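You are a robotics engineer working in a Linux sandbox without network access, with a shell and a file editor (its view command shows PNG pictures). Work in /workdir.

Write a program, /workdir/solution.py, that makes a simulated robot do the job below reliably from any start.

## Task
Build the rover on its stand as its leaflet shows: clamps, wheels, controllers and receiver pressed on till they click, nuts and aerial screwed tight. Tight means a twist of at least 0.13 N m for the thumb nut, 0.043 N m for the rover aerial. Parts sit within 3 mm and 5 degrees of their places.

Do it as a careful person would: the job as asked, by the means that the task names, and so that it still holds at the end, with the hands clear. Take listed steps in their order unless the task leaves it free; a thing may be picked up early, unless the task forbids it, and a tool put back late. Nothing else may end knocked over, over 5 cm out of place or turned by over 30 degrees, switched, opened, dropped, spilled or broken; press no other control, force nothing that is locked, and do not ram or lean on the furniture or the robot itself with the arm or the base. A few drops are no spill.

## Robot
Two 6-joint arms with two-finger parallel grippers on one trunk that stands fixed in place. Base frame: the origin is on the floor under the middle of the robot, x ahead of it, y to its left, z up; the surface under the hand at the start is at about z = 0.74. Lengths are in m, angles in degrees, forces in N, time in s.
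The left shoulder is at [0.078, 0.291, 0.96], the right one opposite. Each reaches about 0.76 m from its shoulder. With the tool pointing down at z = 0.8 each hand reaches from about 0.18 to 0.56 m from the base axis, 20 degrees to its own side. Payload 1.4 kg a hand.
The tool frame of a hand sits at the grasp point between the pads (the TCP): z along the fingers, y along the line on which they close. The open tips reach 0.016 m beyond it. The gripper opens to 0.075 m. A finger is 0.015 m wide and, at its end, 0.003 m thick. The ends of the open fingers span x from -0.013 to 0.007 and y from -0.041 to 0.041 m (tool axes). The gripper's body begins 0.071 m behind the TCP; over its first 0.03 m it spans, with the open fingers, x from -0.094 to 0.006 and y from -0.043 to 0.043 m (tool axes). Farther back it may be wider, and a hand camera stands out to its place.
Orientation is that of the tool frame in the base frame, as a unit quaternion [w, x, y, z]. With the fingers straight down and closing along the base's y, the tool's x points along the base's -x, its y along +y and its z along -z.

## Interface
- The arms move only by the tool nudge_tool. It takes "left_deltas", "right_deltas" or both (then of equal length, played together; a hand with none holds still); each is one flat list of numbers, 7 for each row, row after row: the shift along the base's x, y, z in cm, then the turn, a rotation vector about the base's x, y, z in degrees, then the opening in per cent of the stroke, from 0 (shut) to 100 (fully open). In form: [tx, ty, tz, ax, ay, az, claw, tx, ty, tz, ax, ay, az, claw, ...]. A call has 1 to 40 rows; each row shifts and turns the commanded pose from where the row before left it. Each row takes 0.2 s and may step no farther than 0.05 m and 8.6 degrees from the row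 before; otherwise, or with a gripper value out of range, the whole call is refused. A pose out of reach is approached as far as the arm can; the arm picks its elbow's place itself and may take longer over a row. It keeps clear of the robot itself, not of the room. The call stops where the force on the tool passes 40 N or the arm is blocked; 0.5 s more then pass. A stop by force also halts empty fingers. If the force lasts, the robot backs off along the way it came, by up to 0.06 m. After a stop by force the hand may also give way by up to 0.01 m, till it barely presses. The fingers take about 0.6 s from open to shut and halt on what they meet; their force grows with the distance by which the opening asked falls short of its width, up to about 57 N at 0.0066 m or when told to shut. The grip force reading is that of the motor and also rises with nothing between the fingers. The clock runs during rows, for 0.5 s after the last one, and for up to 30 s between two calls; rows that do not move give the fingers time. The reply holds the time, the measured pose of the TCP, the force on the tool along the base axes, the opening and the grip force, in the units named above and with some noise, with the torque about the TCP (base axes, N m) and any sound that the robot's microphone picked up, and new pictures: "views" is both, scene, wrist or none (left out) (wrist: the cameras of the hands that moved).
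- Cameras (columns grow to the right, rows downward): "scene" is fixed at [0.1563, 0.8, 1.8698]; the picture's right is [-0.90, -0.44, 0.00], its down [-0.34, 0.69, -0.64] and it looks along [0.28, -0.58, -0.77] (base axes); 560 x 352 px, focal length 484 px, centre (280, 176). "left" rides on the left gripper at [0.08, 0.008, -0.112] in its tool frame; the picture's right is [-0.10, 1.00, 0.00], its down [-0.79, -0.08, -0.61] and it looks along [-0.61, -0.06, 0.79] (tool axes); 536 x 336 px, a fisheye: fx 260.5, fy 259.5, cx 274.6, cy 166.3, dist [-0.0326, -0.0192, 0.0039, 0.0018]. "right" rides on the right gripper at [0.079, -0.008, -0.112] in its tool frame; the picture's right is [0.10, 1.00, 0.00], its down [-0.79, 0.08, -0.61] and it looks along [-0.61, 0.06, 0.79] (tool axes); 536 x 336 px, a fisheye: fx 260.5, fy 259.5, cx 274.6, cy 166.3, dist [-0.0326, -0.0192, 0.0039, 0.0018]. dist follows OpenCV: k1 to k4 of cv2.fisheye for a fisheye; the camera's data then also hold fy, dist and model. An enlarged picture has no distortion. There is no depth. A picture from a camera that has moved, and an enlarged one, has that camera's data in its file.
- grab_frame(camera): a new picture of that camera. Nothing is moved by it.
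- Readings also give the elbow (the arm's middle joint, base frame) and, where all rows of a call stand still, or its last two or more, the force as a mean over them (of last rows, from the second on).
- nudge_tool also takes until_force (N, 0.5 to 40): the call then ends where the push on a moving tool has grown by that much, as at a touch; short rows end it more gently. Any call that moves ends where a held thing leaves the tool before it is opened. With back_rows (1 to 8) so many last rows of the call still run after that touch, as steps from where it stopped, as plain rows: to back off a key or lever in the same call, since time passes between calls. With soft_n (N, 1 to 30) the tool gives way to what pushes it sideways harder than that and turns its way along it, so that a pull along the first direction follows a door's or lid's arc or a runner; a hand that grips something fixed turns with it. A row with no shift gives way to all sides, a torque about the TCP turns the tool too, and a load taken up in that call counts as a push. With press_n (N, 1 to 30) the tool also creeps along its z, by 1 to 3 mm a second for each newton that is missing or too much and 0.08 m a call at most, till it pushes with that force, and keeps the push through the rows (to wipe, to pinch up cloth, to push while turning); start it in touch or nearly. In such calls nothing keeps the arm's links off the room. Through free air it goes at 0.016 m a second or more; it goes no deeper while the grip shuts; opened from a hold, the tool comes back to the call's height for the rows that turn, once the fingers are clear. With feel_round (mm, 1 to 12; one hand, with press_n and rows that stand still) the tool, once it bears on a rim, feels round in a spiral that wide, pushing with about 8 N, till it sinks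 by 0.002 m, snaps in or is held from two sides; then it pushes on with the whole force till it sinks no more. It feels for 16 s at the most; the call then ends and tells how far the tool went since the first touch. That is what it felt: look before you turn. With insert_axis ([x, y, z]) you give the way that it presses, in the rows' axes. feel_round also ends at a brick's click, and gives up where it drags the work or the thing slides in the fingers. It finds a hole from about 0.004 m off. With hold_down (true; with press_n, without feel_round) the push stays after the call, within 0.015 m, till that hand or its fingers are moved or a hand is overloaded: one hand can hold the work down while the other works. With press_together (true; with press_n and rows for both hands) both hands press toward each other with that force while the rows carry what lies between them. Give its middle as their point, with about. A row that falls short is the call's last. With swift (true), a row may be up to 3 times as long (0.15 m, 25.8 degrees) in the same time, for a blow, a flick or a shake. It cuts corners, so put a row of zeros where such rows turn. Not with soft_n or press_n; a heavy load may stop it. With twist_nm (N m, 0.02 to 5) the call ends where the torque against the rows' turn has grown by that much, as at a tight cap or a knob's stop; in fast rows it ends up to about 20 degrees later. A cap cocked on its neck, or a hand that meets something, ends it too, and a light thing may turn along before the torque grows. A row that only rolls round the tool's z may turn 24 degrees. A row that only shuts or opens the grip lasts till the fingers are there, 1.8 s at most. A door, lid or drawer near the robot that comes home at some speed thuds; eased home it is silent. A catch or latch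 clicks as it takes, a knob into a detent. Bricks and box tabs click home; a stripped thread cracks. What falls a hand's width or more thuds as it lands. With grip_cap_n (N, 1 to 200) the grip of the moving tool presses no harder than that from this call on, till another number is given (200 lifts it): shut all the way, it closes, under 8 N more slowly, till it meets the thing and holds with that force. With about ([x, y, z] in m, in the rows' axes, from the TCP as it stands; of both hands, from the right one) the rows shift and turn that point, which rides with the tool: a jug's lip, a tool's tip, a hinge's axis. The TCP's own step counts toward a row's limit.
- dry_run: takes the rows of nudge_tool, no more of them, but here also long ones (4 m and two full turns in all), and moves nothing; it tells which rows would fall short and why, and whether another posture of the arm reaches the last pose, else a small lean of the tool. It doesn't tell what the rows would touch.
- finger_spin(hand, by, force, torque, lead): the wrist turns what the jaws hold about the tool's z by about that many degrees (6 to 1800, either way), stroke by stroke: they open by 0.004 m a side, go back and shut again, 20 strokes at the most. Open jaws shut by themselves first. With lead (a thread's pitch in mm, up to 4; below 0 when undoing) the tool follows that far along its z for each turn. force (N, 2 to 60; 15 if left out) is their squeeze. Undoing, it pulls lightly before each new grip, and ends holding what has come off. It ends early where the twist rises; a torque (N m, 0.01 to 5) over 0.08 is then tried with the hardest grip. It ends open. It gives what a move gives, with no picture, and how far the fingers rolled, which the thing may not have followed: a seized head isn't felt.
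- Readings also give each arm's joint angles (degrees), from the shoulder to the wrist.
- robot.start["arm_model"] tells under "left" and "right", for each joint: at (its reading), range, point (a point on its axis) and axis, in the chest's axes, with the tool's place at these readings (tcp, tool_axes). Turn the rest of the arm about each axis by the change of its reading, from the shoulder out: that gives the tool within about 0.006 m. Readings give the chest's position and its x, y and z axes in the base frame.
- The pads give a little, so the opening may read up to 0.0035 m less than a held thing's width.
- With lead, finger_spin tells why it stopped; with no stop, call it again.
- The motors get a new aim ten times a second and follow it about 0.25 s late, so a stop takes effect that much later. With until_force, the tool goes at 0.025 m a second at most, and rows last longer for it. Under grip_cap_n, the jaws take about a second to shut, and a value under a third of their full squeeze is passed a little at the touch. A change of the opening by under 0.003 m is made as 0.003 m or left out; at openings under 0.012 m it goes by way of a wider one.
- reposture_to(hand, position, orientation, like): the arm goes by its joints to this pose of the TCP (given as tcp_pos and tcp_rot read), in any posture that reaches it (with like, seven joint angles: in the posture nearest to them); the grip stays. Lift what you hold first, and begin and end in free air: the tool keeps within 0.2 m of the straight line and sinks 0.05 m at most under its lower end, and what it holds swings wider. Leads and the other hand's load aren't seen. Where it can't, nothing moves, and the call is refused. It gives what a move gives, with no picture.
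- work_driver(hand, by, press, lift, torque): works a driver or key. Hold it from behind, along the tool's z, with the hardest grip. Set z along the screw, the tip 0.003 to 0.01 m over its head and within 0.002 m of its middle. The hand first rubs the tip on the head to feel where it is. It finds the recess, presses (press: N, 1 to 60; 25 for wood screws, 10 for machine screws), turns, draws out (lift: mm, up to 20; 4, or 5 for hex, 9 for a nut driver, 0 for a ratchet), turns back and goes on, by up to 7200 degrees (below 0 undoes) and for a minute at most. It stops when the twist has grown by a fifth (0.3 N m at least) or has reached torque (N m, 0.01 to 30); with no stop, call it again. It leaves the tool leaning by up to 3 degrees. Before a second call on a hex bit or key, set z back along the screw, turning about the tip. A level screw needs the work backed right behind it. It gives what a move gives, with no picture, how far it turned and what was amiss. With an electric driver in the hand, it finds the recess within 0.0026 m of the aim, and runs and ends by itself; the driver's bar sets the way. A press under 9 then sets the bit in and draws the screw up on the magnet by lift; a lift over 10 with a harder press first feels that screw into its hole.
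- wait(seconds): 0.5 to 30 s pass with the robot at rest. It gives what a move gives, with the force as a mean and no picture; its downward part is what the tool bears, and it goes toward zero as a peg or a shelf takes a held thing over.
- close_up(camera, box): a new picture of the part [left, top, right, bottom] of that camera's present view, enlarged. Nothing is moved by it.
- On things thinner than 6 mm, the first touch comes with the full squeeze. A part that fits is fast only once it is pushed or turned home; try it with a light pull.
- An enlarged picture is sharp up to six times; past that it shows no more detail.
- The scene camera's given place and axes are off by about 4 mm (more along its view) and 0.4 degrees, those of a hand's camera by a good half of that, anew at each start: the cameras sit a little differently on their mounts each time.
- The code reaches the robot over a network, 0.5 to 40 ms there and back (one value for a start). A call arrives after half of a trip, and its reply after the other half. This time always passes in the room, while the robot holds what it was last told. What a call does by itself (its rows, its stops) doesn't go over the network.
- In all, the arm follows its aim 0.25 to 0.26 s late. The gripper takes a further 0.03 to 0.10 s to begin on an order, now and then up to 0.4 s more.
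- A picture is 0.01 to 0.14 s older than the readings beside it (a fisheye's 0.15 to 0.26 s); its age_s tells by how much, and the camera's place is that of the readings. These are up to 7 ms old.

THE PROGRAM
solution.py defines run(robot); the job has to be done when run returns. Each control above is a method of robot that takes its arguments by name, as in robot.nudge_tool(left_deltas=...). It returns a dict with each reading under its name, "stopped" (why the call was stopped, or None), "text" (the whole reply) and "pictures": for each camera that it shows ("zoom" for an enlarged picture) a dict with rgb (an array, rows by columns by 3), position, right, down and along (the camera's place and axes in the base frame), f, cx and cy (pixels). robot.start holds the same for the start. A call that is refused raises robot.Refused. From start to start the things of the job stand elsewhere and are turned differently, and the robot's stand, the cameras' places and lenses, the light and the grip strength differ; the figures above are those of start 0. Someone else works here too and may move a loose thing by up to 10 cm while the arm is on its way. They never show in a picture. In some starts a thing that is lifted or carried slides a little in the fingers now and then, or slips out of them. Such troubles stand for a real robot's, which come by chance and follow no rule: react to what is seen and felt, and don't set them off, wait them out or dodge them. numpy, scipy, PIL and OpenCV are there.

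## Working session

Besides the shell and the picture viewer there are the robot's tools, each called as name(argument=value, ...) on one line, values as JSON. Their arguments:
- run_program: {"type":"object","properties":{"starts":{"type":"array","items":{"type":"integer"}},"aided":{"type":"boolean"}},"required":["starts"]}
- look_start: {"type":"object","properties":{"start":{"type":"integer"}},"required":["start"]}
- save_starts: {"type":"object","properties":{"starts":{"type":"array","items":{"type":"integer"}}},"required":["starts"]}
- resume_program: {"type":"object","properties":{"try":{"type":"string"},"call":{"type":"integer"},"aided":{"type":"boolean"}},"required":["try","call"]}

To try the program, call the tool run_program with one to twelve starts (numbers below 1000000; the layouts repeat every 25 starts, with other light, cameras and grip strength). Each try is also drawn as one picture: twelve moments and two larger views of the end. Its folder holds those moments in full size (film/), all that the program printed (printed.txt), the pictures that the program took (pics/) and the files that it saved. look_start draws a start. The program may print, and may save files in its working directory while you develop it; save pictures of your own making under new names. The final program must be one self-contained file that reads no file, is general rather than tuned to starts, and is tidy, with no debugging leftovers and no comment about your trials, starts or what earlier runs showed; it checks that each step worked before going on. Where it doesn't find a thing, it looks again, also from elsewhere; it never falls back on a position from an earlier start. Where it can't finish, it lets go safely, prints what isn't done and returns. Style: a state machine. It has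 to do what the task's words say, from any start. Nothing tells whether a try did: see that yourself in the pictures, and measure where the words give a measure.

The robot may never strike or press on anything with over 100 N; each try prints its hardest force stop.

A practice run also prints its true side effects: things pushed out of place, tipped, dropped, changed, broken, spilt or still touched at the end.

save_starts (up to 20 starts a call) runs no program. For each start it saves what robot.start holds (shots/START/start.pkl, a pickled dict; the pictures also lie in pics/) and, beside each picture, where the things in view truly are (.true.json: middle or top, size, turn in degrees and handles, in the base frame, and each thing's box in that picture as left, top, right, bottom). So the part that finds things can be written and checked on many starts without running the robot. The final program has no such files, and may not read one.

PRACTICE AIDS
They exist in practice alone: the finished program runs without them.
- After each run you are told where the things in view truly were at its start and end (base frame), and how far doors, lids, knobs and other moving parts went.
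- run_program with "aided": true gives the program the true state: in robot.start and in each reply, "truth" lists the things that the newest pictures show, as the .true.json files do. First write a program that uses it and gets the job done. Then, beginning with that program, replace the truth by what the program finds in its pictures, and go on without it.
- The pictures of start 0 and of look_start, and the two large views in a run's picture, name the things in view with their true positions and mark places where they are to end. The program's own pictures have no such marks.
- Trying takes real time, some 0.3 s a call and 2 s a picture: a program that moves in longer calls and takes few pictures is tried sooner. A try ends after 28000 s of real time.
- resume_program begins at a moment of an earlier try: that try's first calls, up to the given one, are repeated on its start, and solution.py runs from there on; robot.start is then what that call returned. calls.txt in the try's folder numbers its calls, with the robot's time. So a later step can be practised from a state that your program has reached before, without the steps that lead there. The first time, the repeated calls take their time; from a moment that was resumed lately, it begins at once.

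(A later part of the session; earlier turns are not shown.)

```bash
cd /workdir; cat src/h_skills.py
```

```text
from g_job import *  #dev


# ---------------------------------------------------------------- handling parts

SQUEEZE = {'aerial': 25, 'nut': 25}
FENCED = ('battery', 'controller', 'receiver')
ALIKE_BOTH_WAYS = ('clamp', 'deck', 'receiver')


def size_of(thing):
    return np.linalg.norm(SURFACES[thing.name], axis=1).max()


class Fitting:
    """The moves that bring a held part into its seat: goal is its pose there, way the side from which it comes."""

    def __init__(self, arm, seat, goal, base):
        self.arm, self.seat, self.thing, self.goal = arm, seat, arm.load, goal
        self.in_base, self.way = inv(base) @ goal, base[:3, :3] @ seat.way
        self.misses, self.offset = 0, np.zeros(3)

    def part(self, height):
        return nudged(self.goal @ shift(z=np.interp(height / MM, *self.seat.sway)), height * self.way + self.offset)

    def tool(self, height):
        return self.part(height) @ inv(self.thing.local)

    def height(self):
        return (self.thing.pose - self.goal)[:3, 3] @ self.way

    def aside(self):
        return (self.thing.pose - self.part(self.height()))[:3, 3]

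    def hover(self, height):
        self.arm.line(self.tool(height), 0.004, 0)
        self.arm.settle(self.tool(height), 0.7 + 1.5 * np.abs(self.way), self.thing.local)

    def push(self, force):
        self.arm.lean_on(self.arm.pose, -force * self.way, self.thing.pose[:3, 3], still=0)

    def advance(self):
        """Moves the part in until it is home or stuck."""
        while self.height() > MM:
            target = max(self.height() - 7 * MM, -2.5 * MM)
            self.arm.follow([self.tool(h) for h in np.linspace(self.height(), target, 5)[1:]], 0)
            say('     advance', self.height() / MM, self.aside() / MM)  #dev
            if self.height() > target + 3.5 * MM:
                self.push(3)
                say('     pushed ', self.height() / MM, self.aside() / MM)  #dev
                if self.height() > target + 3.5 * MM:
                    return

    def peck(self, tries):
        """Sets the part in. Where it meets a rim, it is lifted and set down anew, ever farther round the aim."""
        for _ in range(tries):
            self.hover(min(self.height(), self.seat.rim) + 3.5 * MM)
            self.advance()
            if self.height() < self.seat.inside:
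                return
            self.arm.allow_for(-self.aside())
            self.misses += 1
            self.offset = np.clip(0.25 * (self.misses - 2), 0, 1.3) * MM * rz(137 * self.misses)[:2, 0] @ square_to(self.way)

    def tip_in(self, corner):
        """Dips one corner of a flat-bottomed part into its fence, pushes it into the fence's corner and lays it flat."""
        arm, rim, size = self.arm, self.seat.rim, self.thing.solids[0].corners[:, :2].max(0)
        point, slopes, outward = np.r_[size * corner, 0], np.degrees(2 * MM / size) * corner, np.r_[corner, 0]

        def tool(share, inset, height):
            tilted = pose(rx(-share * slopes[1]) @ ry(share * slopes[0]), point - inset * outward + UP * height)
            return self.goal @ tilted @ pose(None, -point) @ inv(self.thing.local)

        arm.line(nudged(arm.pose, UP * max(rim + 2 * MM - self.height(), 0)), still=0)
        arm.line(tool(1, 1.8 * MM, rim + 2 * MM), 0.005, 0)
        arm.settle(tool(1, 1.8 * MM, rim + 2 * MM), (1, 1, 1.3), self.thing.local @ pose(None, point))
        arm.line(tool(1, 1.8 * MM, rim - 3.5 * MM), 0.002, 0)
        say('     dipped', move(inv(self.goal) @ self.thing.pose, point) / MM - point / MM)  #dev
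        sideways, at = self.goal[:3, :3] @ outward * 1.3, move(self.goal, point)
        arm.lean_on(tool(1, 0, rim - 3 * MM), sideways, at, steps=3, still=0)
        say('     cornered', move(inv(self.goal) @ self.thing.pose, point) / MM - point / MM)  #dev
        arm.send([arm.pushing(tool(k, 0, rim - 3 * MM), sideways - 2.5 * (1 - k) * UP, at) for k in np.linspace(0.85, 0, 6)])
        say('     flat', six_numbers(inv(self.goal) @ self.thing.pose))  #dev
        arm.send([arm.pushing(self.tool(0), 0.5 * sideways - 3.5 * UP, self.goal[:3, 3], twist)
                  for twist in (0.2, 0.2, -0.2, -0.2, 0)])
        say('     twisted', six_numbers(inv(self.goal) @ self.thing.pose))  #dev

    def corners(self):
        """The part's corners, those farthest from the hand first."""
        toward = (self.goal[:3, :3].T @ self.arm.pose[:3, 2])[:2]
        return sorted(np.array([(1, 1), (1, -1), (-1, 1), (-1, -1)]), key=lambda corner: -corner @ toward)

    def start_thread(self):
        """Gives a threaded part its first clockwise turn, so that it stays on its stud."""
        axis, start = pose(None, self.thing.pose[:3, 3]), self.arm.pose
        self.arm.follow([nudged(axis @ pose(rz(-a)) @ inv(axis) @ start, -2.5 * MM * UP) for a in range(5, FIRST_TURN + 1, 5)])


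class Handler(Workbench):
    """Takes parts, lays them down, fits and fastens them."""

    def sight(self, thing, view, guess, covariance, tries=30):
        """A thing's pose as a view shows it near a guess, and how sure that is."""
        others, guess = self.bodies(view, thing), inv(view.pose) @ guess
        fit = locate(view, thing.solids, guess, covariance, others, tries)
        trace(thing.name, view, fit, thing.solids, others, guess, likelihood(view, thing.solids, fit, others))  #dev
        return view.pose @ fit.pose, likelihood(view, thing.solids, fit, others)

    def resting(self, thing):
        """How a loose thing should lie, going by where it was last seen, and how far it may differ from that."""
        M, rest, far = thing.pose, thing.rest, thing.spread
        racks = [t for t in self.things if t.name == 'rack' and t is not thing]
        under = [move(inv(t.pose) @ M, SURFACES[thing.name])[:, :2] / MM - (53, 0) for t in racks]
        if rest is None or any((np.abs(p) < (86, 48)).all(1).any() for p in under):
            return M, doubt([2, 2, far / 2 + 1, far, far, 2.5], level(M))
        M = pose(rz(heading((M @ inv(rest))[:, 0])), (*M[:2, 3], TABLE + rest[2, 3])) @ pose(rest[:3, :3])
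        return M, doubt([0.4, 0.4, far / 2 + 1, far, far, 0.7], level(M))

    def refresh(self, thing, view, least=0.36):
        """Takes a loose thing's pose from a view; tells whether it was found there."""
        guess, covariance = self.resting(thing)
        M, sure = self.sight(thing, view, guess, covariance + view.arm.calibration.doubt(view, guess))
        if thing.name in ALIKE_BOTH_WAYS and thing.spread > 3:
            middle = move(M, thing.solids[0].centre)
            turned = pose(rz(180), middle) @ pose(None, -middle) @ M
            other = self.sight(thing, view, turned, doubt([1, 1, 2, 2, 2, 1.5], level(turned)), 8)
            M, sure = max((M, sure), other, key=lambda seen: seen[1])
        if sure < least:
            return False
        for t in self.things:
            if t.home is thing and t.spread > 4:
                t.put(M @ inv(thing.pose) @ t.pose)
        thing.put(M)
        thing.spread = 2.0
        return True

    def in_sight(self, arm, M, thing):
        return self.openness(arm, M, move(thing.pose, SURFACES[thing.name][::9]), thing)

    def inspect(self, thing, carry=None):
        """Looks at a part and its neighbours, if it can from the side that the hand will come from; tells whether it is there."""
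        stances = []
        if carry:
            M = nudged(carry.take.tool, -0.09 * carry.take.tool[:3, 2])
            M[2, 3] += max(0, TABLE + HEADROOM - move(M, hand_shape(STROKE)[2])[:, 2].min())
            stances = [(carry.arm, M)] if carry.arm.room(M) > 2 and self.in_sight(carry.arm, M, thing) > 0.6 else []
        for arm, M in (stances + self.viewpoints(move(thing.pose, SURFACES[thing.name][::9]), thing))[:2]:
            arm.claw = 100.0
            self.travel(arm, M, 2)
            view = arm.look(thing.pose[:3, 3], 0.11)
            for t in self.things:
                if t.parent is None and t not in (self.chassis, thing) and t.spread > 4 \
                        and view.inside(view.pixel(move(inv(view.pose), t.pose[:3, 3])), 30):
                    self.refresh(t, view, 0.5)
            if self.refresh(thing, view):
                return True
        return False

    def last_look(self, arm, thing):
        """Looks at a part from just before it, unless something hides it; tells whether it is still there."""
        return self.in_sight(arm, arm.pose, thing) < 0.45 or self.refresh(thing, arm.look(thing.pose[:3, 3], size_of(thing) + 0.02))

    def take(self, arm, hold):
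        """Picks a part up; tells whether it was still there."""
        thing, way = hold.thing, way_out(hold.tool)
        tool_in_part, likeness = inv(thing.pose) @ hold.tool, inv(thing.pose) @ hold.part
        arm.claw = 100 * hold.opening / STROKE
        above = nudged(hold.tool, HOVER * way)
        if np.abs(gap(arm.pose, above)[:3]).max() > 25 or np.abs(gap(arm.pose, above)[3:5]).max() > 90:
            self.travel(arm, above, 0)
        else:
            arm.line(nudged(above, UP * 0.01), 0.025, 0)
        arm.line(nudged(hold.tool, 0.7 * HOVER * way), still=2)
        if not self.last_look(arm, thing):
            return False
        self.pinch(arm, hold, thing.pose @ tool_in_part, thing.pose @ likeness, way)
        arm.line(nudged(arm.pose, UP * 0.015), 0.005, 0)
        arm.line(nudged(arm.pose, UP * 0.03), still=2)
        self.feel_load(arm.look(thing.pose[:3, 3], size_of(thing) + 0.01))
        return True

    def pinch(self, arm, hold, tool, part, way):
        """Comes along a way to the pose tool and shuts on the part, which the fingers then set straight."""
        thing = hold.thing
        arm.follow([nudged(tool, k * HOVER * way) for k in (0.55, 0.55, 0.4, 0.25, 0.1, 0)], 0)
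        arm.settle(tool, (1.2, 1.2, 1.3), tries=4)
        arm.open_to(0, 4, grip_cap_n=SQUEEZE.get(thing.name, 200))
        say('   grip', arm.width / MM, 'for', hold.width / MM, gap(tool, arm.pose))  #dev
        if not -3 * MM < arm.width - hold.width < 4 * MM:
            thing.spread = 5.0
            raise Trouble(f'the fingers missed the {thing.name}')
        miss = six_numbers(inv(tool) @ arm.pose) * (0, 1, 0, 1, 0, 1)
        thing.put(arm.pose @ inv(tool @ small_pose(miss)) @ part, arm)
        arm.load = thing

    def feel_load(self, view):
        """Takes from a hand's view how its part sits in the fingers."""
        arm, thing = view.arm, view.arm.load
        at = inv(thing.local) @ pose(None, PAD)
        best = self.sight(thing, view, thing.pose, doubt([0.7, 3, 0.7, 1, 0.5, 1], at), 15)
        if best[1] < 0.45:
            best = max(best, self.sight(thing, view, thing.pose, doubt([2, 10, 2, 4, 1, 4], at), 50), key=lambda b: b[1])
        if best[1] > 0.25:
            thing.put(best[0], arm)

    def let_go(self, arm, opening, parent=None):
        thing, arm.load, start = arm.load, None, arm.pose
        thing.put(thing.pose, parent)
        arm.line(start, still=0)
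        arm.open_to(opening, 2)
        arm.follow([nudged(start, d * MM * way_out(start)) for d in (3, 7, 12, 20, 32, 45)], 2)

    def lay_down(self, arm, hold):
        thing = arm.load
        self.travel(arm, nudged(hold.part @ inv(thing.local), UP * 0.04), 2)
        self.feel_load(arm.look(thing.pose[:3, 3], size_of(thing) + 0.01))
        tool = hold.part @ inv(thing.local)
        arm.line(nudged(tool, UP * 0.014), still=0)
        arm.line(nudged(tool, -UP * 3 * MM), 0.005)
        self.let_go(arm, hold.opening)
        thing.spread = 4.0

    def drag(self, thing):
        """Drags a part that no grip can reach to a nearer or freer place."""
        plan = best_drag(self.arms, thing, self.points(thing), self.later_points(thing))
        if plan is None:
            raise Trouble(f'the {thing.name} is out of reach')
        (arm, path, force), before = plan, thing.pose
        arm.claw = 0.0
        self.travel(arm, nudged(path[0], UP * 0.028), 2)
        if self.last_look(arm, thing):
            path = nudged(path, (thing.pose - before)[:3, 3])
            start, way = path[0], move(path[-1], PAD) - move(path[0], PAD)
            above = nudged(start, UP * (4 if force else 11) * MM)
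            arm.line(above, 0.008, 0)
            arm.settle(above, (1.5, 1.5, 2))
            arm.line(start, 0.003, 0)
            if force:
                arm.lean_on(start, -force * UP, move(start, PAD), still=0)
                arm.send([arm.pushing(M, force * (0.7 * way / np.linalg.norm(way) - UP), move(M, PAD)) for M in path[1:]], 1)
            else:
                arm.follow(path[1:])
            say('   dragged', force, gap(path[-1], arm.pose), way / MM)  #dev
            thing.put(nudged(thing.pose, (move(arm.pose, PAD) - move(start, PAD)) * (1, 1, 0)))
            arm.lean_on(arm.pose, np.zeros(3), move(arm.pose, PAD), still=0)
            arm.line(nudged(arm.pose, UP * 0.03 - 0.005 * way / np.linalg.norm(way)), 0.006)

    # ------------------------------------------------------------ fitting and fastening

    def sight_base(self, seat, view):
        """The pose of the thing that a seat is on, as a view shows it."""
        base, chassis = self.base_of(seat), self.sight_chassis(view)
        if chassis is None:
            return base.pose
        if base is self.chassis:
            return chassis
        M, sure = self.sight(base, view, chassis @ base.local, doubt([0.15, 0.15, 0.3, 0.4, 0.4, 0.3]), 3)
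        return M if sure > 0.35 else chassis @ base.local

    def aim(self, fitting, radius):
        """Looks at the held part and its seat together."""
        arm = fitting.arm
        view = arm.look(fitting.goal[:3, 3] + fitting.seat.rim * fitting.way, radius)
        self.feel_load(view)
        fitting.goal = self.sight_base(fitting.seat, view) @ fitting.in_base
        tool = fitting.goal @ inv(fitting.thing.local)
        say('   aim', fitting.height() / MM, fitting.aside() / MM, 'room', arm.room(tool), clearance(tool, arm.width + MM, self.points()) / MM)  #dev
        if fitting.height() > fitting.seat.inside and (arm.room(tool) < -2 or clearance(tool, arm.width + MM, self.points()) < -2 * MM):
            raise Trouble(f'the {fitting.thing.name} sits badly in the fingers')

    def insert(self, fitting):
        """Brings the held part before its seat and sets it in."""
        arm, seat, radius = fitting.arm, fitting.seat, 0.025 + size_of(fitting.thing)
        self.travel(arm, nudged(fitting.tool(seat.rim + 0.012), 0.02 * UP), 2)
        self.aim(fitting, 0.11)
        arm.line(fitting.tool(seat.rim + 0.006), 0.008, 2)
        self.aim(fitting, radius)
        for attempt in range(6):
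            if seat.name in FENCED and attempt % 3 < 2:
                fitting.tip_in(fitting.corners()[attempt % 3])
            else:
                fitting.peck(3)
            fitting.push(1)
            arm.send([], 1)
            self.aim(fitting, radius)
            if arm.clicked or fitting.height() < seat.inside:
                return
        raise Trouble(f'the {seat.name} does not go into its seat')

    def misfit(self, seat, arm):
        """Looks at a part in its seat. Returns how proud it stands (mm), how far aside (mm) and how far it leans."""
        thing, base = seat.thing, self.base_of(seat)
        view = arm.look(thing.pose[:3, 3], 0.03 + size_of(thing))
        seen = self.sight_base(seat, view) @ inv(base.pose)
        guesses = [(seen @ thing.pose, [3, 3, 2, 1.5, 1.5, 2.5], 20), (seen @ thing.pose, [8, 8, 8, 5, 5, 5], 60)]
        for guess, sigmas, tries in guesses:
            M, sure = self.sight(thing, view, guess, doubt(sigmas, level(guess)), tries)
            if sure > 0.38:
                thing.put(inv(seen) @ M, self.chassis)
                M = inv(base.pose) @ thing.pose
                off = (M - seat.home)[:3, 3] / MM
                say('   MISFIT', seat.name, off, np.degrees(np.arccos(min(M[:3, 2] @ seat.home[:3, 2], 1))))  #dev
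                return off @ seat.way, np.linalg.norm(np.cross(off, seat.way)), np.degrees(np.arccos(min(M[:3, 2] @ seat.home[:3, 2], 1)))
        return None

    def poke(self, seat, forces):
        """Presses a part home with the shut fingers; returns the arm that did it."""
        thing, base = seat.thing, self.base_of(seat).pose
        way, home = base[:3, :3] @ seat.way, base @ seat.home
        point = home[:3, 3] + way * (move(pose(home[:3, :3]), SURFACES[thing.name]) @ way).max()
        proud = max((thing.pose - home)[:3, 3] @ way, 0)
        arm, tool = next(pokes(self.arms, point, -way, self.points(thing), min(max(forces), 26)), (None, None))
        if arm is None:
            raise Trouble(f'there is no room to press on the {thing.name}')
        arm.claw, arm.clicked = 0.0, False
        self.travel(arm, nudged(tool, way * (proud + 0.015) + UP * 0.02), 2)
        seen = self.sight_base(seat, arm.look(point, 0.1)) @ inv(base)
        tool, point = seen @ tool, move(seen, point)
        arm.line(nudged(tool, way * (proud + 0.004)), 0.006, 0)
        arm.settle(nudged(tool, way * (proud + 0.004)), (1.5, 1.5, 1.5))
        arm.line(tool, 0.003, 0)
        arm.press(tool, -way, point, forces)
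        arm.line(nudged(tool, way * 0.015), 0.004, 0)
        arm.claw = 70.0
        arm.line(nudged(tool, way * 0.02 + UP * 0.025), still=2)
        thing.put(home, self.chassis)
        return arm

    def stroke(self, arm, path, width, grip, **options):
        """Grips a threaded part, turns it along a path of tool poses and goes back with open fingers.
        Returns the share of the path that the part was held through, and why the turn was stopped, if it was."""
        arm.settle(path[0], (1.5, 1.5, 1.8), tries=2)
        arm.open_to(0, 1, grip_cap_n=grip)
        held, at = abs(arm.width - width) < 3 * MM, gap(path[0], arm.pose)
        stopped = arm.send(arm.led([nudged(M, -UP * (2 + grip / 15) * MM) for M in path[1:]]), **options) if held else None
        k = int(np.argmin([abs(gap(arm.pose, M)[2]) for M in path]))
        say('   stroke grip', grip, 'w', arm.width / MM, arm.reply[arm.hand + '_finger_force'], 'at', at[3:], 'end', k, len(path), gap(path[k], arm.pose), 'T', arm.torque, stopped)  #dev
        arm.open_to(width + 0.008, 1)
        arm.follow(path[k::-1], 0)
        return k / (len(path) - 1), stopped

    def screw(self, seat):
        """Runs a threaded part down with a light grip, and tightens it with one that slips before the thread strips."""
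        thread, base, width = THREADS[seat.name], self.base_of(seat).pose, GRIPS[seat.name][0].width
        arm, tools = best_arc(self.arms, Station(seat.name, base @ seat.home, self.points(seat.thing), UP))
        if len(tools) < 3:
            raise Trouble(f'there is no room to turn the {seat.name}')
        height = np.clip((seat.thing.pose - base @ seat.home)[2, 3], 0, thread.length * MM)
        arm.claw = 100 * (width + 0.008) / STROKE
        self.travel(arm, nudged(tools[0], UP * height + 0.035 * way_out(tools[0])), 2)
        tools = self.sight_base(seat, arm.look(seat.thing.pose[:3, 3], 0.1)) @ inv(base) @ tools
        path = [tools[0]] + [M for A, B in zip(tools, tools[1:]) for M in steps_between(A, B, 1, 8)]
        arm.line(nudged(path[0], UP * height), 0.008, 0)
        say('   ARC', arm.hand, len(tools), np.degrees(np.arccos(-tools[0][2, 2])), height / MM)  #dev
        sweep, left, resisted = 15 * (len(tools) - 1), height / MM / thread.pitch * 360, 0
        while left > -900 and resisted < 2:
            here = [nudged(M, UP * max(left, 0) / 360 * thread.pitch * MM) for M in path]
            if left > 400:
                share, stopped = self.stroke(arm, here, width, 10)
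            else:
                share, stopped = self.stroke(arm, here, width, thread.grip, twist_nm=1.15 * thread.tight)
                resisted = resisted + 1 if stopped and 'left the tool' not in stopped else 0
            left -= max(share * sweep, 15)
            say('     left', left); self.spy(seat, arm)  #dev
        arm.follow([nudged(arm.pose, d * MM * way_out(arm.pose)) for d in (5, 12, 20, 32, 45)], 2)
        seat.thing.put(base @ seat.home, self.chassis)
        return arm, resisted == 2

    def spy(self, seat, arm):  #dev
        pass  #dev
```

```bash
cd /workdir; cat src/i_machine.py; cat src/b_models.py
```

```text
from h_skills import *  #dev


# ---------------------------------------------------------------- the state machine

MOST_STATES_A_STEP = 60


class Builder(Handler):
    """Each state is a method that does one stage of the work and returns the name of the next state."""

    def __init__(self, robot):
        super().__init__(robot)
        self.state, self.visits, self.tidied = 'survey', 0, []
        self.seat = self.carry = self.fitting = self.watcher = self.chosen = self.last_seen = None
        self.fastenings = self.searches = 0

    def run(self):
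        while self.state != 'end':
            self.visits += 1
            if self.visits == MOST_STATES_A_STEP:
                self.state = 'finish'
            say('STATE', self.state, self.seat and self.seats.index(self.seat), self.seat and self.seat.name); checkpoint(self, self.state)  #dev
            try:
                self.state = getattr(self, 'do_' + self.state)()
            except (Trouble, self.robot.Refused) as trouble:
                say('TROUBLE', trouble)  #dev
                print(f'Setback: {trouble}')
                self.state = 'recover' if self.visits < MOST_STATES_A_STEP else 'end'
        undone = [seat.name for seat in self.seats if not seat.done]
        print('Not done: ' + ', '.join(undone) if undone else 'The rover is built.')

    def forget(self, thing):
        self.things.remove(thing)
        self.last_seen, self.chosen = thing.pose[:3, 3], None
        if thing.home in self.things and not any(t.home is thing.home for t in self.loose(thing.name)):
            self.things.remove(thing.home)
        return 'search'

    def do_survey(self):
        self.look_from_above()
        if not self.frame:
            self.look_from_above()
        return 'calibrate' if self.frame else 'finish'

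    def do_calibrate(self):
        for arm in self.arms:
            if len(arm.calibration.sights) < 4 and self.calibrate(arm) < 4 and self.calibrate(arm) < 2:
                return 'finish'
        self.sweep(KINDS)
        return 'tidy'

    def do_tidy(self):
        """While the chassis is bare, parts are dragged clear that could not be reached later."""
        self.visits, self.searches = 0, 0
        parts = [t for t in self.things if t.name in GRIPS and t.rest is not None and t.name != 'wheel']
        for thing in sorted(parts, key=lambda t: stretch(t.pose[:3, 3])):
            if self.tidied.count(thing.name) < 8 and self.awkward(thing):
                self.tidied.append(thing.name)
                self.chosen = thing
                return 'drag'
        return 'choose'

    def do_choose(self):
        self.seat = next((seat for seat in self.seats if not seat.done), None)
        self.visits, self.fastenings, self.searches, self.chosen = 0, 0, 0, None
        return 'plan' if self.seat else 'finish'

    def do_search(self):
        names = [self.seat.name] if self.seat else self.missing()
        if self.last_seen is not None:
            self.look_round(self.last_seen)
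        self.last_seen, self.searches = None, self.searches + 1
        if self.searches % 2 == 0:
            self.sweep(names)
        if set(names) & set(self.missing()):
            self.look_from_above()
        self.sweep(names)
        return 'plan' if not self.seat or self.loose(self.seat.name) else 'finish'

    def do_plan(self):
        if not self.seat:
            return 'tidy'
        parts = self.loose(self.seat.name)
        if not parts:
            return 'search'
        self.carry = self.chosen and self.route([self.chosen], self.seat) or self.route(parts, self.seat)
        if not self.carry:
            self.chosen = min(parts, key=lambda t: stretch(t.pose[:3, 3]))
            lying = all(t.rest is not None for t in parts)
            return 'drag' if lying and any(target.can_take(self.arms) for target in self.targets(self.seat)) else 'finish'
        thing, inspected = self.carry.take.thing, self.carry.take.thing is self.chosen
        say('   ROUTE', self.carry.arm.hand, self.carry.take.width / MM, 'staged' if self.carry.staged else '', self.carry.cost, thing.pose[:3, 3] / MM)  #dev
        self.chosen = thing
        return 'take' if inspected and thing.spread < 3 else 'inspect'

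    def do_inspect(self):
        return 'plan' if self.inspect(self.chosen, self.carry) else self.forget(self.chosen)

    def do_drag(self):
        if self.chosen.spread > 3:
            return 'plan' if self.inspect(self.chosen) else self.forget(self.chosen)
        self.drag(self.chosen)
        return self.forget(self.chosen)

    def do_take(self):
        if not self.take(self.carry.arm, self.carry.take):
            return self.forget(self.chosen)
        return 'stage' if self.carry.staged else 'fit'

    def do_stage(self):
        self.lay_down(self.carry.arm, self.carry.leave)
        self.chosen.home, self.chosen.rest = None, KINDS[self.chosen.name].rests[0]
        return 'plan'

    def do_fit(self):
        arm, seat = self.carry.arm, self.seat
        self.fitting = fitting = Fitting(arm, seat, self.carry.leave.part, self.base_of(seat).pose)
        arm.clicked = False
        self.insert(fitting)
        if seat.finish == 'click' and not arm.clicked:
            arm.press(arm.pose, -fitting.way, fitting.thing.pose[:3, 3])
        if seat.finish == 'screw':
            fitting.start_thread()
        if seat.name == 'wheel':
            arm.sag = arm.sag * (1, 0, 1) - MM * fitting.way
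        seat.thing, seat.fast, self.watcher, self.fitting = arm.load, arm.clicked or seat.finish == 'rest', arm, None
        self.let_go(arm, self.carry.leave.opening, self.chassis)
        return 'check'

    def do_check(self):
        seat, thing = self.seat, self.seat.thing
        misfit = self.misfit(seat, self.watcher)
        for arm, M in [] if misfit else self.viewpoints(move(thing.pose, SURFACES[thing.name][::9]), thing)[:4]:
            if not misfit:
                self.travel(arm, M, 2)
                misfit = self.misfit(seat, arm)
        if not misfit:
            seat.thing = None
            return self.forget(thing)
        proud, aside, lean = misfit
        slack = 1 if seat.finish == 'rest' else 1.8
        if seat.fast and abs(proud) < 2.4 * slack and aside < 2.6 * slack and lean < 4.5 * slack:
            seat.done = True
            self.frame += [thing] if thing.name == 'deck' else []
            return 'choose'
        if proud < 14 and aside < 6 and self.fastenings < 3:
            return 'fasten'
        if seat.fast and seat.finish != 'rest':
            return 'finish'
        thing.put(thing.pose)
        thing.home, thing.rest, seat.thing, self.chosen, self.fastenings = None, None, None, thing, 0
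        return 'plan'

    def do_fasten(self):
        seat = self.seat
        self.fastenings += 1
        if seat.finish == 'screw':
            self.watcher, seat.fast = self.screw(seat)
        else:
            self.watcher = self.poke(seat, (2, 4) if seat.finish == 'rest' else PRESSES)
            seat.fast |= self.watcher.clicked
        return 'check'

    def do_recover(self):
        """Frees the hands: a part that is still held goes back to where it was taken, or to its staging place."""
        if min(len(arm.calibration.sights) for arm in self.arms) < 4:
            return 'survey'
        arm, fitting, self.fitting = self.carry and self.carry.arm, self.fitting, None
        if arm and arm.load:
            thing = arm.load
            arm.send([], 3)
            if arm.width < 0.55 * self.carry.take.width:
                thing.put(thing.pose)
                arm.load, thing.home = None, None
                self.back_off()
                return self.forget(thing)
            if fitting and fitting.height() < self.seat.rim + 0.004:
                arm.line(nudged(arm.pose, fitting.way * (self.seat.rim + 0.006 - fitting.height())), 0.005)
            if self.carry.staged:
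                return 'stage'
            self.lay_down(arm, self.carry.take)
        else:
            self.back_off()
        return 'check' if self.seat and self.seat.thing else 'plan'

    def back_off(self):
        for arm in self.arms:
            if arm.pose[2, 3] < TABLE + 0.12 and not arm.load:
                arm.open_to(min(arm.width + 0.008, STROKE))
                arm.line(nudged(arm.pose, HOVER * way_out(arm.pose)), 0.008, 2)

    def do_finish(self):
        for arm in self.arms:
            if arm.load:
                self.lay_down(arm, self.carry.leave if self.carry.staged else self.carry.take)
        self.back_off()
        for arm in self.arms:
            self.park(arm)
        return 'end'


def run(robot):
    Builder(robot).run()
from a_geometry import *  #dev


# ---------------------------------------------------------------- solid models

class Solid:
    """A convex body between two matching polygons. An unseen one only hides and blocks."""

    def __init__(self, lower, upper, paint, seen=True):
        lower, upper = np.array(lower, float) * MM, np.array(upper, float) * MM
        n = len(lower)
        i = np.arange(n)
        j = (i + 1) % n
        self.corners = np.vstack([lower, upper])
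        self.centre = self.corners.mean(0)
        self.radius = np.linalg.norm(self.corners - self.centre, axis=1).max()
        caps = [np.cross(p - p.mean(0), p[j] - p.mean(0)).sum(0) for p in (lower, upper)]
        normals = np.vstack([caps, np.cross(upper[j] - lower, upper - lower[j])])
        normals /= np.linalg.norm(normals, axis=1)[:, None]
        anchors = np.vstack([lower[0], upper[0], lower])
        self.normals = normals * np.sign(((anchors - self.centre) * normals).sum(1))[:, None]
        self.offsets = (anchors * self.normals).sum(1)
        self.edges = np.vstack([np.c_[i, j, 0 * i, 2 + i], np.c_[n + i, n + j, 0 * i + 1, 2 + i],
                                np.c_[j, n + j, 2 + i, 2 + j]])
        self.sharp = (normals[self.edges[:, 2]] * normals[self.edges[:, 3]]).sum(1) ** 2 < 0.72
        self.paint, self.seen = paint, seen

    def moved(self, M):
        return Solid(*np.split(move(M, self.corners) / MM, 2), self.paint, self.seen)


def span(half, at=0.0):
    return at - half, at + half


def taper(lower, upper, zs, paint, seen=True):
    """A body between two upright rectangles, each given as (xs, ys)."""
    rings = [[(xs[0], ys[0], z), (xs[1], ys[0], z), (xs[1], ys[1], z), (xs[0], ys[1], z)]
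             for (xs, ys), z in zip((lower, upper), zs)]
    return Solid(*rings, paint, seen)


def box(xs, ys, zs, paint, seen=True):
    return taper((xs, ys), (xs, ys), zs, paint, seen)


def rod(radii, zs, paint, x=0.0, sides=24, seen=True):
    a = np.arange(sides) * 2 * np.pi / sides
    rings = [np.c_[x + r * np.cos(a), r * np.sin(a), 0 * a + z] for r, z in zip(np.broadcast_to(radii, 2), zs)]
    return Solid(*rings, paint, seen)


def fence(x, inner, outer, zs, paint, y=0.0):
    return ([box(span(outer[0], x), (y + s * inner[1], y + s * outer[1]), zs, paint) for s in (-1, 1)]
            + [box((x + s * inner[0], x + s * outer[0]), span(outer[1], y), zs, paint) for s in (-1, 1)])


AXLE, POST, POST_TOP, STUD_TOP, SOCKET_TOP = 62.1, 43.55, 33.2, 44.9, 20.35
DECK_FLOOR, MAST, MAST_FOOT, MAST_TOP = 3.0, 73.1, 8.2, 14.7
CONTROLLER_X, RECEIVER_X = 15.95, -71.45


def chassis_model():
    solids = [box(span(91.8), span(52.07), (-2.6, 0), 'dark'), box((-92, -88.3), span(51.9), (0, 6.4), 'orange'),
              *fence(0, (35.5, 18), (37.7, 20.2), (0, 5.4), 'dark')]
    for s in (-1, 1):
        wall = (s * 49.3, s * 52.07)
        solids += [box(span(AXLE - 4.6), wall, (0, 15.6), 'dark'),
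                   *fence(s * AXLE, (7.46, 3.1), (10.04, 6.04), (0, SOCKET_TOP), 'dark'),
                   rod(4.55, (0, POST_TOP), 'brass', s * POST, 6),
                   rod(2.5, (POST_TOP, STUD_TOP - 1.5), 'steel', s * POST),
                   rod((2.5, 1.5), (STUD_TOP - 1.5, STUD_TOP), 'steel', s * POST),
                   box(span(25.9), (s * 52.7, s * 59.9), (-32.5, 4.7), 'wood'),
                   box((s * 92.2, s * 98.4), span(16.9), (-32.5, 4.7), 'wood')]
        for e in (-1, 1):
            solids += [box((e * (AXLE + 4.6), e * 88), wall, (0, 15.6), 'dark'),
                       box(span(4.6, e * AXLE), wall, (0, 5), 'dark')]
            solids += [box((e * AXLE + k * 10.43, e * AXLE + k * 13), (s * 6.5, s * 49.3), (0, 7), 'dark')
                       for k in (-1, 1)]
    return solids


MODELS = {
    'chassis': chassis_model(),
    'motor': [rod((9, 10), (-28.5, -27.5), 'black'), rod(10, (-27.5, -24.7), 'black'), rod(10, (-24.7, -19.6), 'steel'),
              rod(10, (-19.6, -9.7), 'red'), rod(10, (-9.7, -3.6), 'steel'),
              box(span(9.85), span(9.85), (-3.6, 12.6), 'brass'), rod(3.5, (12.6, 18), 'brass'),
              rod(2.5, (18, 27), 'steel'), rod((2.5, 1.5), (27, 28.5), 'steel')],
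    'clamp': [box(span(37.9), span(7.85), (0, 8.4), 'orange'), box(span(3), span(7.2), (-11, 0), 'orange'),
              taper((span(1.9), span(6)), (span(3), span(7.2)), (-12, -11), 'orange')],
    'wheel': [rod(27.5, span(7.9), 'black', sides=48), rod(18.9, span(10.05), 'yellow', sides=36),
              *[rod((27, 25.1), (s * 7.9, s * 10), 'black', sides=48) for s in (-1, 1)]],
    'battery': [box(span(34.9), span(17.4), (0, 18.7), 'blue')],
    'deck': [box(span(88), span(26), (0, DECK_FLOOR), 'blue'),
             *[box(span(88), (s * 23.7, s * 26), (DECK_FLOOR, 9.5), 'blue') for s in (-1, 1)],
             *[s for x in (CONTROLLER_X, -CONTROLLER_X) for s in fence(x, (11.35, 15.85), (13.6, 18.1), (DECK_FLOOR, 7.3), 'blue')],
             *fence(RECEIVER_X, (10.85, 17.3), (13.05, 19.55), (DECK_FLOOR, 7.3), 'blue'),
             *[rod(3, (0.01, DECK_FLOOR + 0.01), 'hole', s * POST) for s in (-1, 1)],
             rod(6.5, (DECK_FLOOR, MAST_FOOT), 'brass', MAST, 6), rod(2.5, (MAST_FOOT, MAST_TOP - 1.5), 'steel', MAST),
             rod((2.5, 1.5), (MAST_TOP - 1.5, MAST_TOP), 'steel', MAST)],
    'nut': [rod(9.8, (0.5, 12.5), 'red'), rod(2.85, (1, 12.52), 'hole')],
    'controller': [box(span(15.45), span(10.7), (0, 7.1), 'red'), box(span(13.45), span(9.8), (7.1, 8.7), 'steel'),
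                   *[box(span(0.47, 3.71 * k), span(9.8), (8.7, 16.4), 'steel') for k in np.arange(-3.5, 4)]],
    'receiver': [box(span(16.9), span(10.9), (0, 13.7), 'dark'), box((-14.95, 6), span(9), (13.7, 13.72), 'white')],
    'aerial': [rod(6.1, (0, 25), 'black'), rod((6.1, 4.3), (25, 30), 'black'), rod((4.3, 3.5), (30, 81), 'black'),
               rod((3.5, 2), (81, 83), 'black')],
    'holder': [box(span(20), span(20), (0, 2.7), 'wood'), *fence(0, (7.8, 7.8), (12.2, 12.2), (2.7, 13.9), 'wood')],
    'rack': [box((-33, 139), span(48), (0, 5), 'wood'), *fence(73, (8.3, 4.4), (15, 11), (5, 16.7), 'wood'),
             rod(2.2, (5, 14), 'wood', 122, 8),
             *[s for y in (-26, 26) for s in fence(0, (22, 11.5), (25.5, 15), (5, 10), 'wood', y)]],
}
CONTENTS = {'rack': [('wheel', pose(rx(-90), (0, y * MM, 32.3 * MM))) for y in (-26, 26)],
            'holder': [('aerial', shift(z=2.7))]}

FINGER = [((-5.6, 6), (0, 2.8), 16), ((-22, 6), (0, 6.4), -5.5), ((-40.5, 6), (0.85, 15.8), -30),
          ((-94, 6), (3, 27), -70)]
PALM = [box((-100, 6.5), span(45), (-102, -70), 'finger', False),
        box((-100, -14), span(30), (-200, -102), 'finger', False),
        box((-14, 80), span(14), (-136, -124), 'finger', False),
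        box(span(14, 84), span(22), (-132, -104), 'finger', False)]


@functools.lru_cache(64)
def fingers(width, paint='finger'):
    """The two fingers in the tool's frame, at an opening given in metres."""
    sides = [[((xs, [s * (y + width / MM / 2) for y in ys]), z) for xs, ys, z in FINGER] for s in (-1, 1)]
    return [taper(a[0], b[0], (a[1], b[1]), paint, b[1] > -40) for rings in sides for a, b in zip(rings, rings[1:])]
```

```bash
cd /workdir; cat src/f_plan.py
```

```text
from e_world import *  #dev


# ---------------------------------------------------------------- grips and where the hand fits

PAD = np.array([0, 0, 11 * MM])
LEANS = range(-30, 56, 5)
HOVER, HEADROOM = 0.045, 0.095
FIRST_TURN = 45
FINGERTIP = np.array([(x, y, 16) for x in (-5.6, 6) for y in (-2.8, 2.8)]) * MM


def pinches(sites, width, leans=LEANS, cost=0.0, yaws=(0, 180)):
    """Ways to pinch a lying part. A site has the closing line as its y, and its origin where the fingertips end."""
    found = []
    for site, lean, yaw in itertools.product(sites, leans, yaws):
        R, a = tool_axes(yaw, lean), np.radians(abs(lean))
        M = site @ pose(R, UP * (5 * np.cos(a) + 6 * np.sin(a)) * MM - R @ PAD)
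        found.append(SimpleNamespace(pose=M, width=width * MM, cost=cost + abs(lean - 15) / 100))
    return found


def about_x(height, angle):
    return shift(z=height) @ pose(rx(angle))


def shaft_pinches():
    """Pinches of a motor's shaft, each as near to the collar as the outline of the fingers allows."""
    face = np.array([(x, 0, z) for z in np.arange(-5, 16.1) for x in (6, np.interp(z, (-5.5, 16), (-22, -5.6)))]) * MM
    grips = pinches([about_x(9.9, roll) @ shift(z=-5.5) for roll in range(-40, 50, 10)], 5, range(-30, 31, 10))
    for grip in grips:
        x, y, z = move(grip.pose, face).T / MM
        grip.pose = shift(20.3 - x[np.hypot(y, z - 9.9) < 4].min()) @ grip.pose
    return grips


CROSS = pose(rz(90))
GRIPS = {
    'motor': shaft_pinches()
    + pinches([about_x(9.9, roll) @ shift(-13, 0, -3) for roll in range(-30, 31, 10)], 20, range(-30, 51, 10), 0.5)
    + pinches([shift(-8, 0, 5) @ CROSS], 41.1, cost=1),
    'clamp': pinches([shift(x, -4.2, 2.5) for x in (-32, -26, -16, 16, 26, 32)], 8.4, range(-35, 51, 5)),
    'wheel': pinches([shift(x, 0, 36) for x in (-8, 0, 8)], 20),
    'battery': pinches([shift(0, 0, 8)], 34.8) + pinches([shift(x, 0, 8) for x in (-22, 22)], 34.8, cost=1)
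    + pinches([shift(0, 0, 8) @ CROSS], 69.8, cost=2),
    'deck': pinches([shift(0, 0, 1.8)], 52) + pinches([shift(x, 0, 1.8) for x in (-30, 30)], 52, cost=0.5)
    + pinches([shift(x, 0, 1.8) for x in (-65, 65)], 52, cost=1.5),
    'nut': pinches([shift(z=5.5)], 19.6, yaws=(0,)),
    'controller': pinches([shift(z=10.3) @ CROSS], 26.9) + pinches([shift(z=10.3)], 19.6, cost=0.3),
    'receiver': pinches([shift(z=6.5) @ CROSS], 33.8) + pinches([shift(z=6.5)], 21.8, cost=0.3),
    'aerial': pinches([shift(z=15)], 12.2, yaws=(0,)),
}
TURNS = {'motor': 4, 'clamp': 2, 'battery': 2, 'controller': 2, 'nut': 24, 'aerial': 24}


@functools.lru_cache
def likenesses(name):
    """The turns of a part that leave it looking the same."""
    n = TURNS.get(name, 1)
    return np.array([pose(rz(360 * k / n)) for k in range(n)])


@functools.lru_cache
def grip_poses(name):
    """The tool's pose in the part's frame, for each likeness and grip."""
    return likenesses(name)[:, None] @ inv(KINDS[name].rests[0]) @ np.array([grip.pose for grip in GRIPS[name]])


def way_out(T):
    """The direction in which open fingers come to and leave the tool pose T."""
    d = UP - T[..., 2:3, 1] * T[..., :3, 1] - 0.2 * T[..., :3, 2]
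    return d / np.linalg.norm(d, axis=-1, keepdims=True)


@functools.lru_cache(64)
def hand_shape(width):
    """The hand's faces and corners; its body counts as some millimetres larger than it is."""
    solids = fingers(width) + PALM
    extra = np.array([0, 0.5, 2] * 2 + [4] * len(PALM)) * MM
    return (np.vstack([s.normals for s in solids]), np.concatenate([s.offsets + e for s, e in zip(solids, extra)]),
            np.vstack([s.corners for s in solids]), np.repeat(extra, 8))


def distances(T, width, points):
    """How far the hand keeps from each of the points; 1 for those well beside or before it."""
    normals, offsets, corners, _ = hand_shape(round(width, 3))
    local, found = move(inv(T), points), np.ones(len(points))
    near = (np.abs(local[:, 1]) < corners[:, 1].max() + 0.008) & (local[:, 2] < 0.024)
    found[near] = (local[near] @ normals.T - offsets).reshape(near.sum(), len(offsets) // 6, 6).max(2).min(1)
    return found


def clearance(T, width, points):
    """How far the hand keeps from the points and from the table."""
    _, _, corners, extra = hand_shape(round(width, 3))
    return distances(T, width, points).min(initial=(move(T, corners)[:, 2] - extra).min() - TABLE)


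def wrist_clear(arm, T, points):
    frames = links(arm.hand, inverse(arm.hand, T))
    joints = np.array([move(frames[2], np.array([-ELBOW_STEP, 0, FORE - 0.06])), frames[3][:3, 3], frames[4][:3, 3]])
    low = joints[joints[:, 2] < points[:, 2].max(initial=0) + 0.047]
    return joints[:, 2].min() > TABLE + 0.047 and all(np.linalg.norm(points - j, axis=1).min() > 0.047 for j in low)


class Station:
    """A part's pose, where it is to be taken or left (along way_in), with what stands round it. Rates the grips there."""

    def __init__(self, name, M, around, way_in=None, thing=None, skewed=False, turning=False):
        self.name, self.pose, self.around, self.way_in, self.thing, self.turning = name, M, around, way_in, thing, turning
        self.tools, self.own, self.known = M @ grip_poses(name), move(thing.pose if thing else M, SURFACES[name]), {}
        self.slacks = ((3, 0), (1.5, 0.3)) if way_in is not None else ((14, 1), (9, 1.3)) if skewed else ((7, 0), (4, 0.3), (2.5, 0.8))

    def strain(self, arm):
        """For each likeness and grip, a cost that grows near the ends of the arm's reach; beyond them it is infinite."""
        if arm not in self.known:
            T = self.tools
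            room = np.minimum(arm.room(T), arm.room(nudged(T, HOVER * way_out(T))) + 1)
            lowest = (T[..., 2, :3] @ hand_shape(0.01)[2].T - hand_shape(0.01)[3]).min(-1) + T[..., 2, 3]
            cost = np.where((room > 1) & (lowest > TABLE), 1.5 * np.exp(-np.abs(room) / 8), np.inf)
            self.known[arm] = np.maximum(cost, np.roll(cost, FIRST_TURN // 15, 0)) if self.turning else cost
        return self.known[arm]

    def space(self, v, g):
        """The widest opening that there is room for, and the cost of how tight it is; or None."""
        if (v, g) not in self.known:
            T, width = self.tools[v, g], GRIPS[self.name][g].width
            around = self.around[np.abs(self.around - T[:3, 3] + 0.09 * T[:3, 2]).max(1) < 0.15]
            points, self.known[v, g] = np.vstack([around, self.own]), None
            shut = [(nudged(T, d * (UP if self.way_in is None else self.way_in)), width, around) for d in (0, 0.012)]
            for slack, cost in self.slacks:
                opening, least = min(width + 2 * slack * MM, STROKE), 2.5 * MM
                for trial in shut + [(nudged(T, d * way_out(T)), opening, points) for d in (0, 0.01, 0.025, HOVER)]:
                    least = min(least, clearance(*trial)) if least > 0.6 * MM else least
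                if least > 0.6 * MM:
                    self.known[v, g] = opening, cost + 0.5 * (2.5 - least / MM)
                    break
        return self.known[v, g]

    def hold(self, arm, g):
        """The best way for the arm to have grip g here, or None."""
        strain = self.strain(arm)[:, g]
        for v in np.argsort(strain)[:min(np.isfinite(strain).sum(), 10)]:
            if self.space(v, g) and wrist_clear(arm, self.tools[v, g], self.around):
                opening, cost = self.space(v, g)
                return SimpleNamespace(thing=self.thing, tool=self.tools[v, g], part=self.pose @ likenesses(self.name)[v],
                                       width=GRIPS[self.name][g].width, opening=opening, cost=cost + strain[v])
        return None

    def can_take(self, arms):
        return any(self.hold(arm, g) for arm in arms for g in np.argsort(self.strain(arm).min(0)))


def cheapest(options):
    return min((option for option in options if option), key=lambda option: option.cost, default=None)


def hopes(arms, sources, targets):
    """For each way to pair them, the least that each grip can cost, going by the arms' reach alone."""
    own = np.array([grip.cost for grip in GRIPS[sources[0].name]])
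    return [(own + source.strain(arm).min(0) + target.strain(arm).min(0), arm, source, target)
            for arm, source, target in itertools.product(arms, sources, targets)]


def hope(arms, sources, targets):
    return min(costs.min() for costs, *_ in hopes(arms, sources, targets))


def best_carry(arms, sources, targets):
    """The best way for one arm to carry a part from one of the sources to one of the targets, or None."""
    options = [(cost, g, *pair) for costs, *pair in hopes(arms, sources, targets) for g, cost in enumerate(costs)]
    best = None
    for least, g, arm, source, target in sorted(options, key=lambda option: option[0]):
        if least >= (best.cost - 0.1 if best else np.inf):
            break
        leave = target.hold(arm, g)
        take = leave and source.hold(arm, g)
        if take:
            cost = GRIPS[source.name][g].cost + take.cost + leave.cost
            best = cheapest([best, SimpleNamespace(arm=arm, take=take, leave=leave, cost=cost, staged=False)])
    return best


POKES = np.array([pose(tool_axes(yaw, lean) @ rz(roll)) for yaw, lean, roll in itertools.product(
    range(-90, 91, 15), (0, 10, 20, 30, 40, 45, 50, 55, 60, 65, 70, 80), (0, -60, 60, -90, 90))])
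WIGGLES = np.array([pose(turn_matrix(v)) for v in itertools.product((0, -1.5, 1.5), repeat=3)])


def fingertip_on(tools, point, push):
    """The tool poses, shifted so that the shut fingers touch the point with what is foremost along push."""
    tips = FINGERTIP @ tools[:, :3, :3].transpose(0, 2, 1)
    touching = np.exp((tips @ push - (tips @ push).max(1, keepdims=True)) / (0.4 * MM))[..., None]
    return nudged(tools, point - tools[:, :3, 3] - (tips * touching).sum(1) / touching.sum(1))


def pokes(arms, point, push, around, force, margin=2.5 * MM):
    """The arms and poses in which shut fingers can press on a point along the direction push, best first."""
    tools = fingertip_on(POKES[POKES[:, :3, 2] @ push > 0.3], point, push)
    around, found = around[np.linalg.norm(around - point, axis=1) < 0.32], []
    for arm in arms:
        rooms = np.minimum(arm.room(tools), arm.room(nudged(tools, -0.025 * push)))
        for T, room in zip(tools[rooms > 2], rooms[rooms > 2]):
            pushed = arm.straightest(T, push, point, force) if force > 5 else push
            slant = 1.0 if pushed is None else np.linalg.norm(np.cross(pushed, push)) / force
            found.append((1.5 * np.exp(-room / 8) + 1 - T[:3, 2] @ push + 0.3 * abs(T[2, 1]) + 3 * slant, arm, T))
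    for _, arm, T in sorted(found, key=lambda f: f[0]):
        if all(clearance(nudged(T, -d * push), 0.0, around) > margin for d in (0, 0.012, 0.025)) and wrist_clear(arm, T, around):
            yield arm, T


def glide(arm, T, points, around, least):
    """Tool poses that keep the fingertip on each of the points in turn, turning a little where hand or joints
    would run short of room; or None."""
    path = []
    for point in points:
        tools = fingertip_on(WIGGLES @ T, point, -UP)
        near = around[distances(tools[0], 0.0, around) < 0.012]
        ease = np.minimum([clearance(M, 0.0, near) / MM for M in tools], np.minimum(2 * arm.room(tools) - 5, 3))
        if ease.max() < least:
            return None
        T = tools[ease.argmax()]
        path.append(T)
    return path


def longest_run(free):
    """The longest run of true entries, counted downward round a ring."""
    count, best = len(free), []
    for first in range(count):
        run = list(itertools.takewhile(lambda v: free[v], ((first - k) % count for k in range(count))))
        best = max(best, run, key=len)
    return best


def best_arc(arms, station):
    """An arm and its tool poses along the longest clockwise turn of a part on its stud."""
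    options = [(longest_run(station.strain(arm)[:, g] < 1.1), arm, g) for arm in arms for g in range(station.tools.shape[1])]
    best = (None, [])
    for run, arm, g in sorted(options, key=lambda option: -len(option[0])):
        if len(run) > len(best[1]):
            run = longest_run([v in run and bool(station.space(v, g)) and station.space(v, g)[1] < 0.8
                               and wrist_clear(arm, station.tools[v, g], station.around) for v in range(len(station.tools))])
            best = max(best, (arm, station.tools[run, g]), key=lambda b: len(b[1]))
    return best


def depth_in(points, shape):
    """How far each of the points lies inside the outline that a shape has from above."""
    hull = cv2.convexHull((shape[:, :2] / MM).astype(np.float32))
    return np.array([cv2.pointPolygonTest(hull, (float(x), float(y)), True) for x, y in points[:, :2] / MM]) * MM


def top_spots(thing):
    """Some points, spread over a part's top, that a fingertip can rest on."""
    shape = move(thing.pose, SURFACES[thing.name])
    body = max(thing.solids, key=lambda s: np.ptp(s.corners, axis=0).prod() / len(s.corners) ** 0.5)
    corners = move(thing.pose, body.corners)
    spots = corners.mean(0) + np.array(list(itertools.product(range(-46, 47, 2), range(-46, 47, 2), [0]))) * MM
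    spots, chosen = spots[depth_in(spots, corners) > 2.8 * MM], [corners.mean(0)]
    for _ in range(12):
        chosen.append(spots[cKDTree(chosen).query(spots)[0].argmax()])
    return np.array([(*p[:2], shape[np.linalg.norm((shape - p)[:, :2], axis=1) < 6 * MM, 2].max(initial=TABLE)) for p in chosen])


def drag_spots(thing, tops, angle):
    """Where a fingertip can move a part toward a heading, each with a cost and the force to bear down with: behind the
    part and below its top, or else on its top, so far back that the table's friction cannot tip it."""
    shape, ahead = move(thing.pose, SURFACES[thing.name]), rz(angle)[:, 0]
    line = shape.mean(0) - np.arange(0, 0.11, MM)[:, None] * ahead
    behind = line[np.argmax(depth_in(line, shape) < -7 * MM)]
    away = np.linalg.norm((shape - behind)[:, :2], axis=1)
    top = shape[away < away.min() + 6 * MM, 2].max()
    found = [(cost, (*behind[:2], max(top - depth * MM, TABLE + 4 * MM)), 0.0) for depth, cost in ((9, 0), (5, 0.4))]
    firm = depth_in(tops + (tops[:, 2:] - TABLE) * ahead, shape[shape[:, 2] < TABLE + 0.008])
    return found + [(4 - 0.3 * min(firm[k] / MM, 9), tuple(tops[k]), 2.5) for k in np.argsort(-firm)[:6] if firm[k] > -3 * MM]


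def best_drag(arms, thing, around, later):
    """An arm, the tool poses along which its shut fingers drag a part to a nearer or freer place, away from what
    stands round it now and later, and the force to bear down with; or None."""
    shape, tops = move(thing.pose, SURFACES[thing.name]), top_spots(thing)
    middle, present, future = shape.mean(0), cKDTree(around[:, :2]), cKDTree(later[:, :2])
    around = around[np.linalg.norm(around - middle, axis=1) < 0.35]
    least, options = min(present.query(shape[::3, :2])[0].min() - 0.5 * MM, 5 * MM), []

    def badness(way):
        room = future.query(shape[::3, :2] + way[:2])[0].min()
        return 30 * max(stretch(middle + way) - 0.58, 0) - 30 * min(room, 0.035) + 2 * np.linalg.norm(way)

    @functools.cache
    def starts(spot, tight):
        found = itertools.islice(pokes(arms, np.array(spot), -UP, around, 2, (-8 if tight else 2.5) * MM), 5)
        return [(arm, glide(arm, T, np.array([spot] * 6), around, -np.inf)[-1]) for arm, T in found]

    for angle in range(0, 360, 15):
        spots = drag_spots(thing, tops, angle)
        for way in np.outer((0.03, 0.06, 0.09, 0.12), rz(angle)[:, 0]):
            free = all(present.query(shape[::3, :2] + k * way[:2])[0].min() > least for k in np.linspace(0.1, 1, 10))
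            gain = badness(0 * way) - badness(way)
            if free and within_reach(middle + 1.2 * way) and gain > -0.3:
                options += [(10 * (gain < 0.4) - gain + cost + 1.5 * tight, way, spot, force, tight)
                            for cost, spot, force in spots for tight in (False, True)]
    for _, way, spot, force, tight in sorted(options, key=lambda option: option[0]):
        for arm, T in starts(spot, tight):
            path = glide(arm, T, np.linspace(spot, spot + way, int(np.linalg.norm(way) / 0.006) + 1), around, -2.5 if tight else 1.5)
            if path:
                return arm, np.array(path), force
    return None
```

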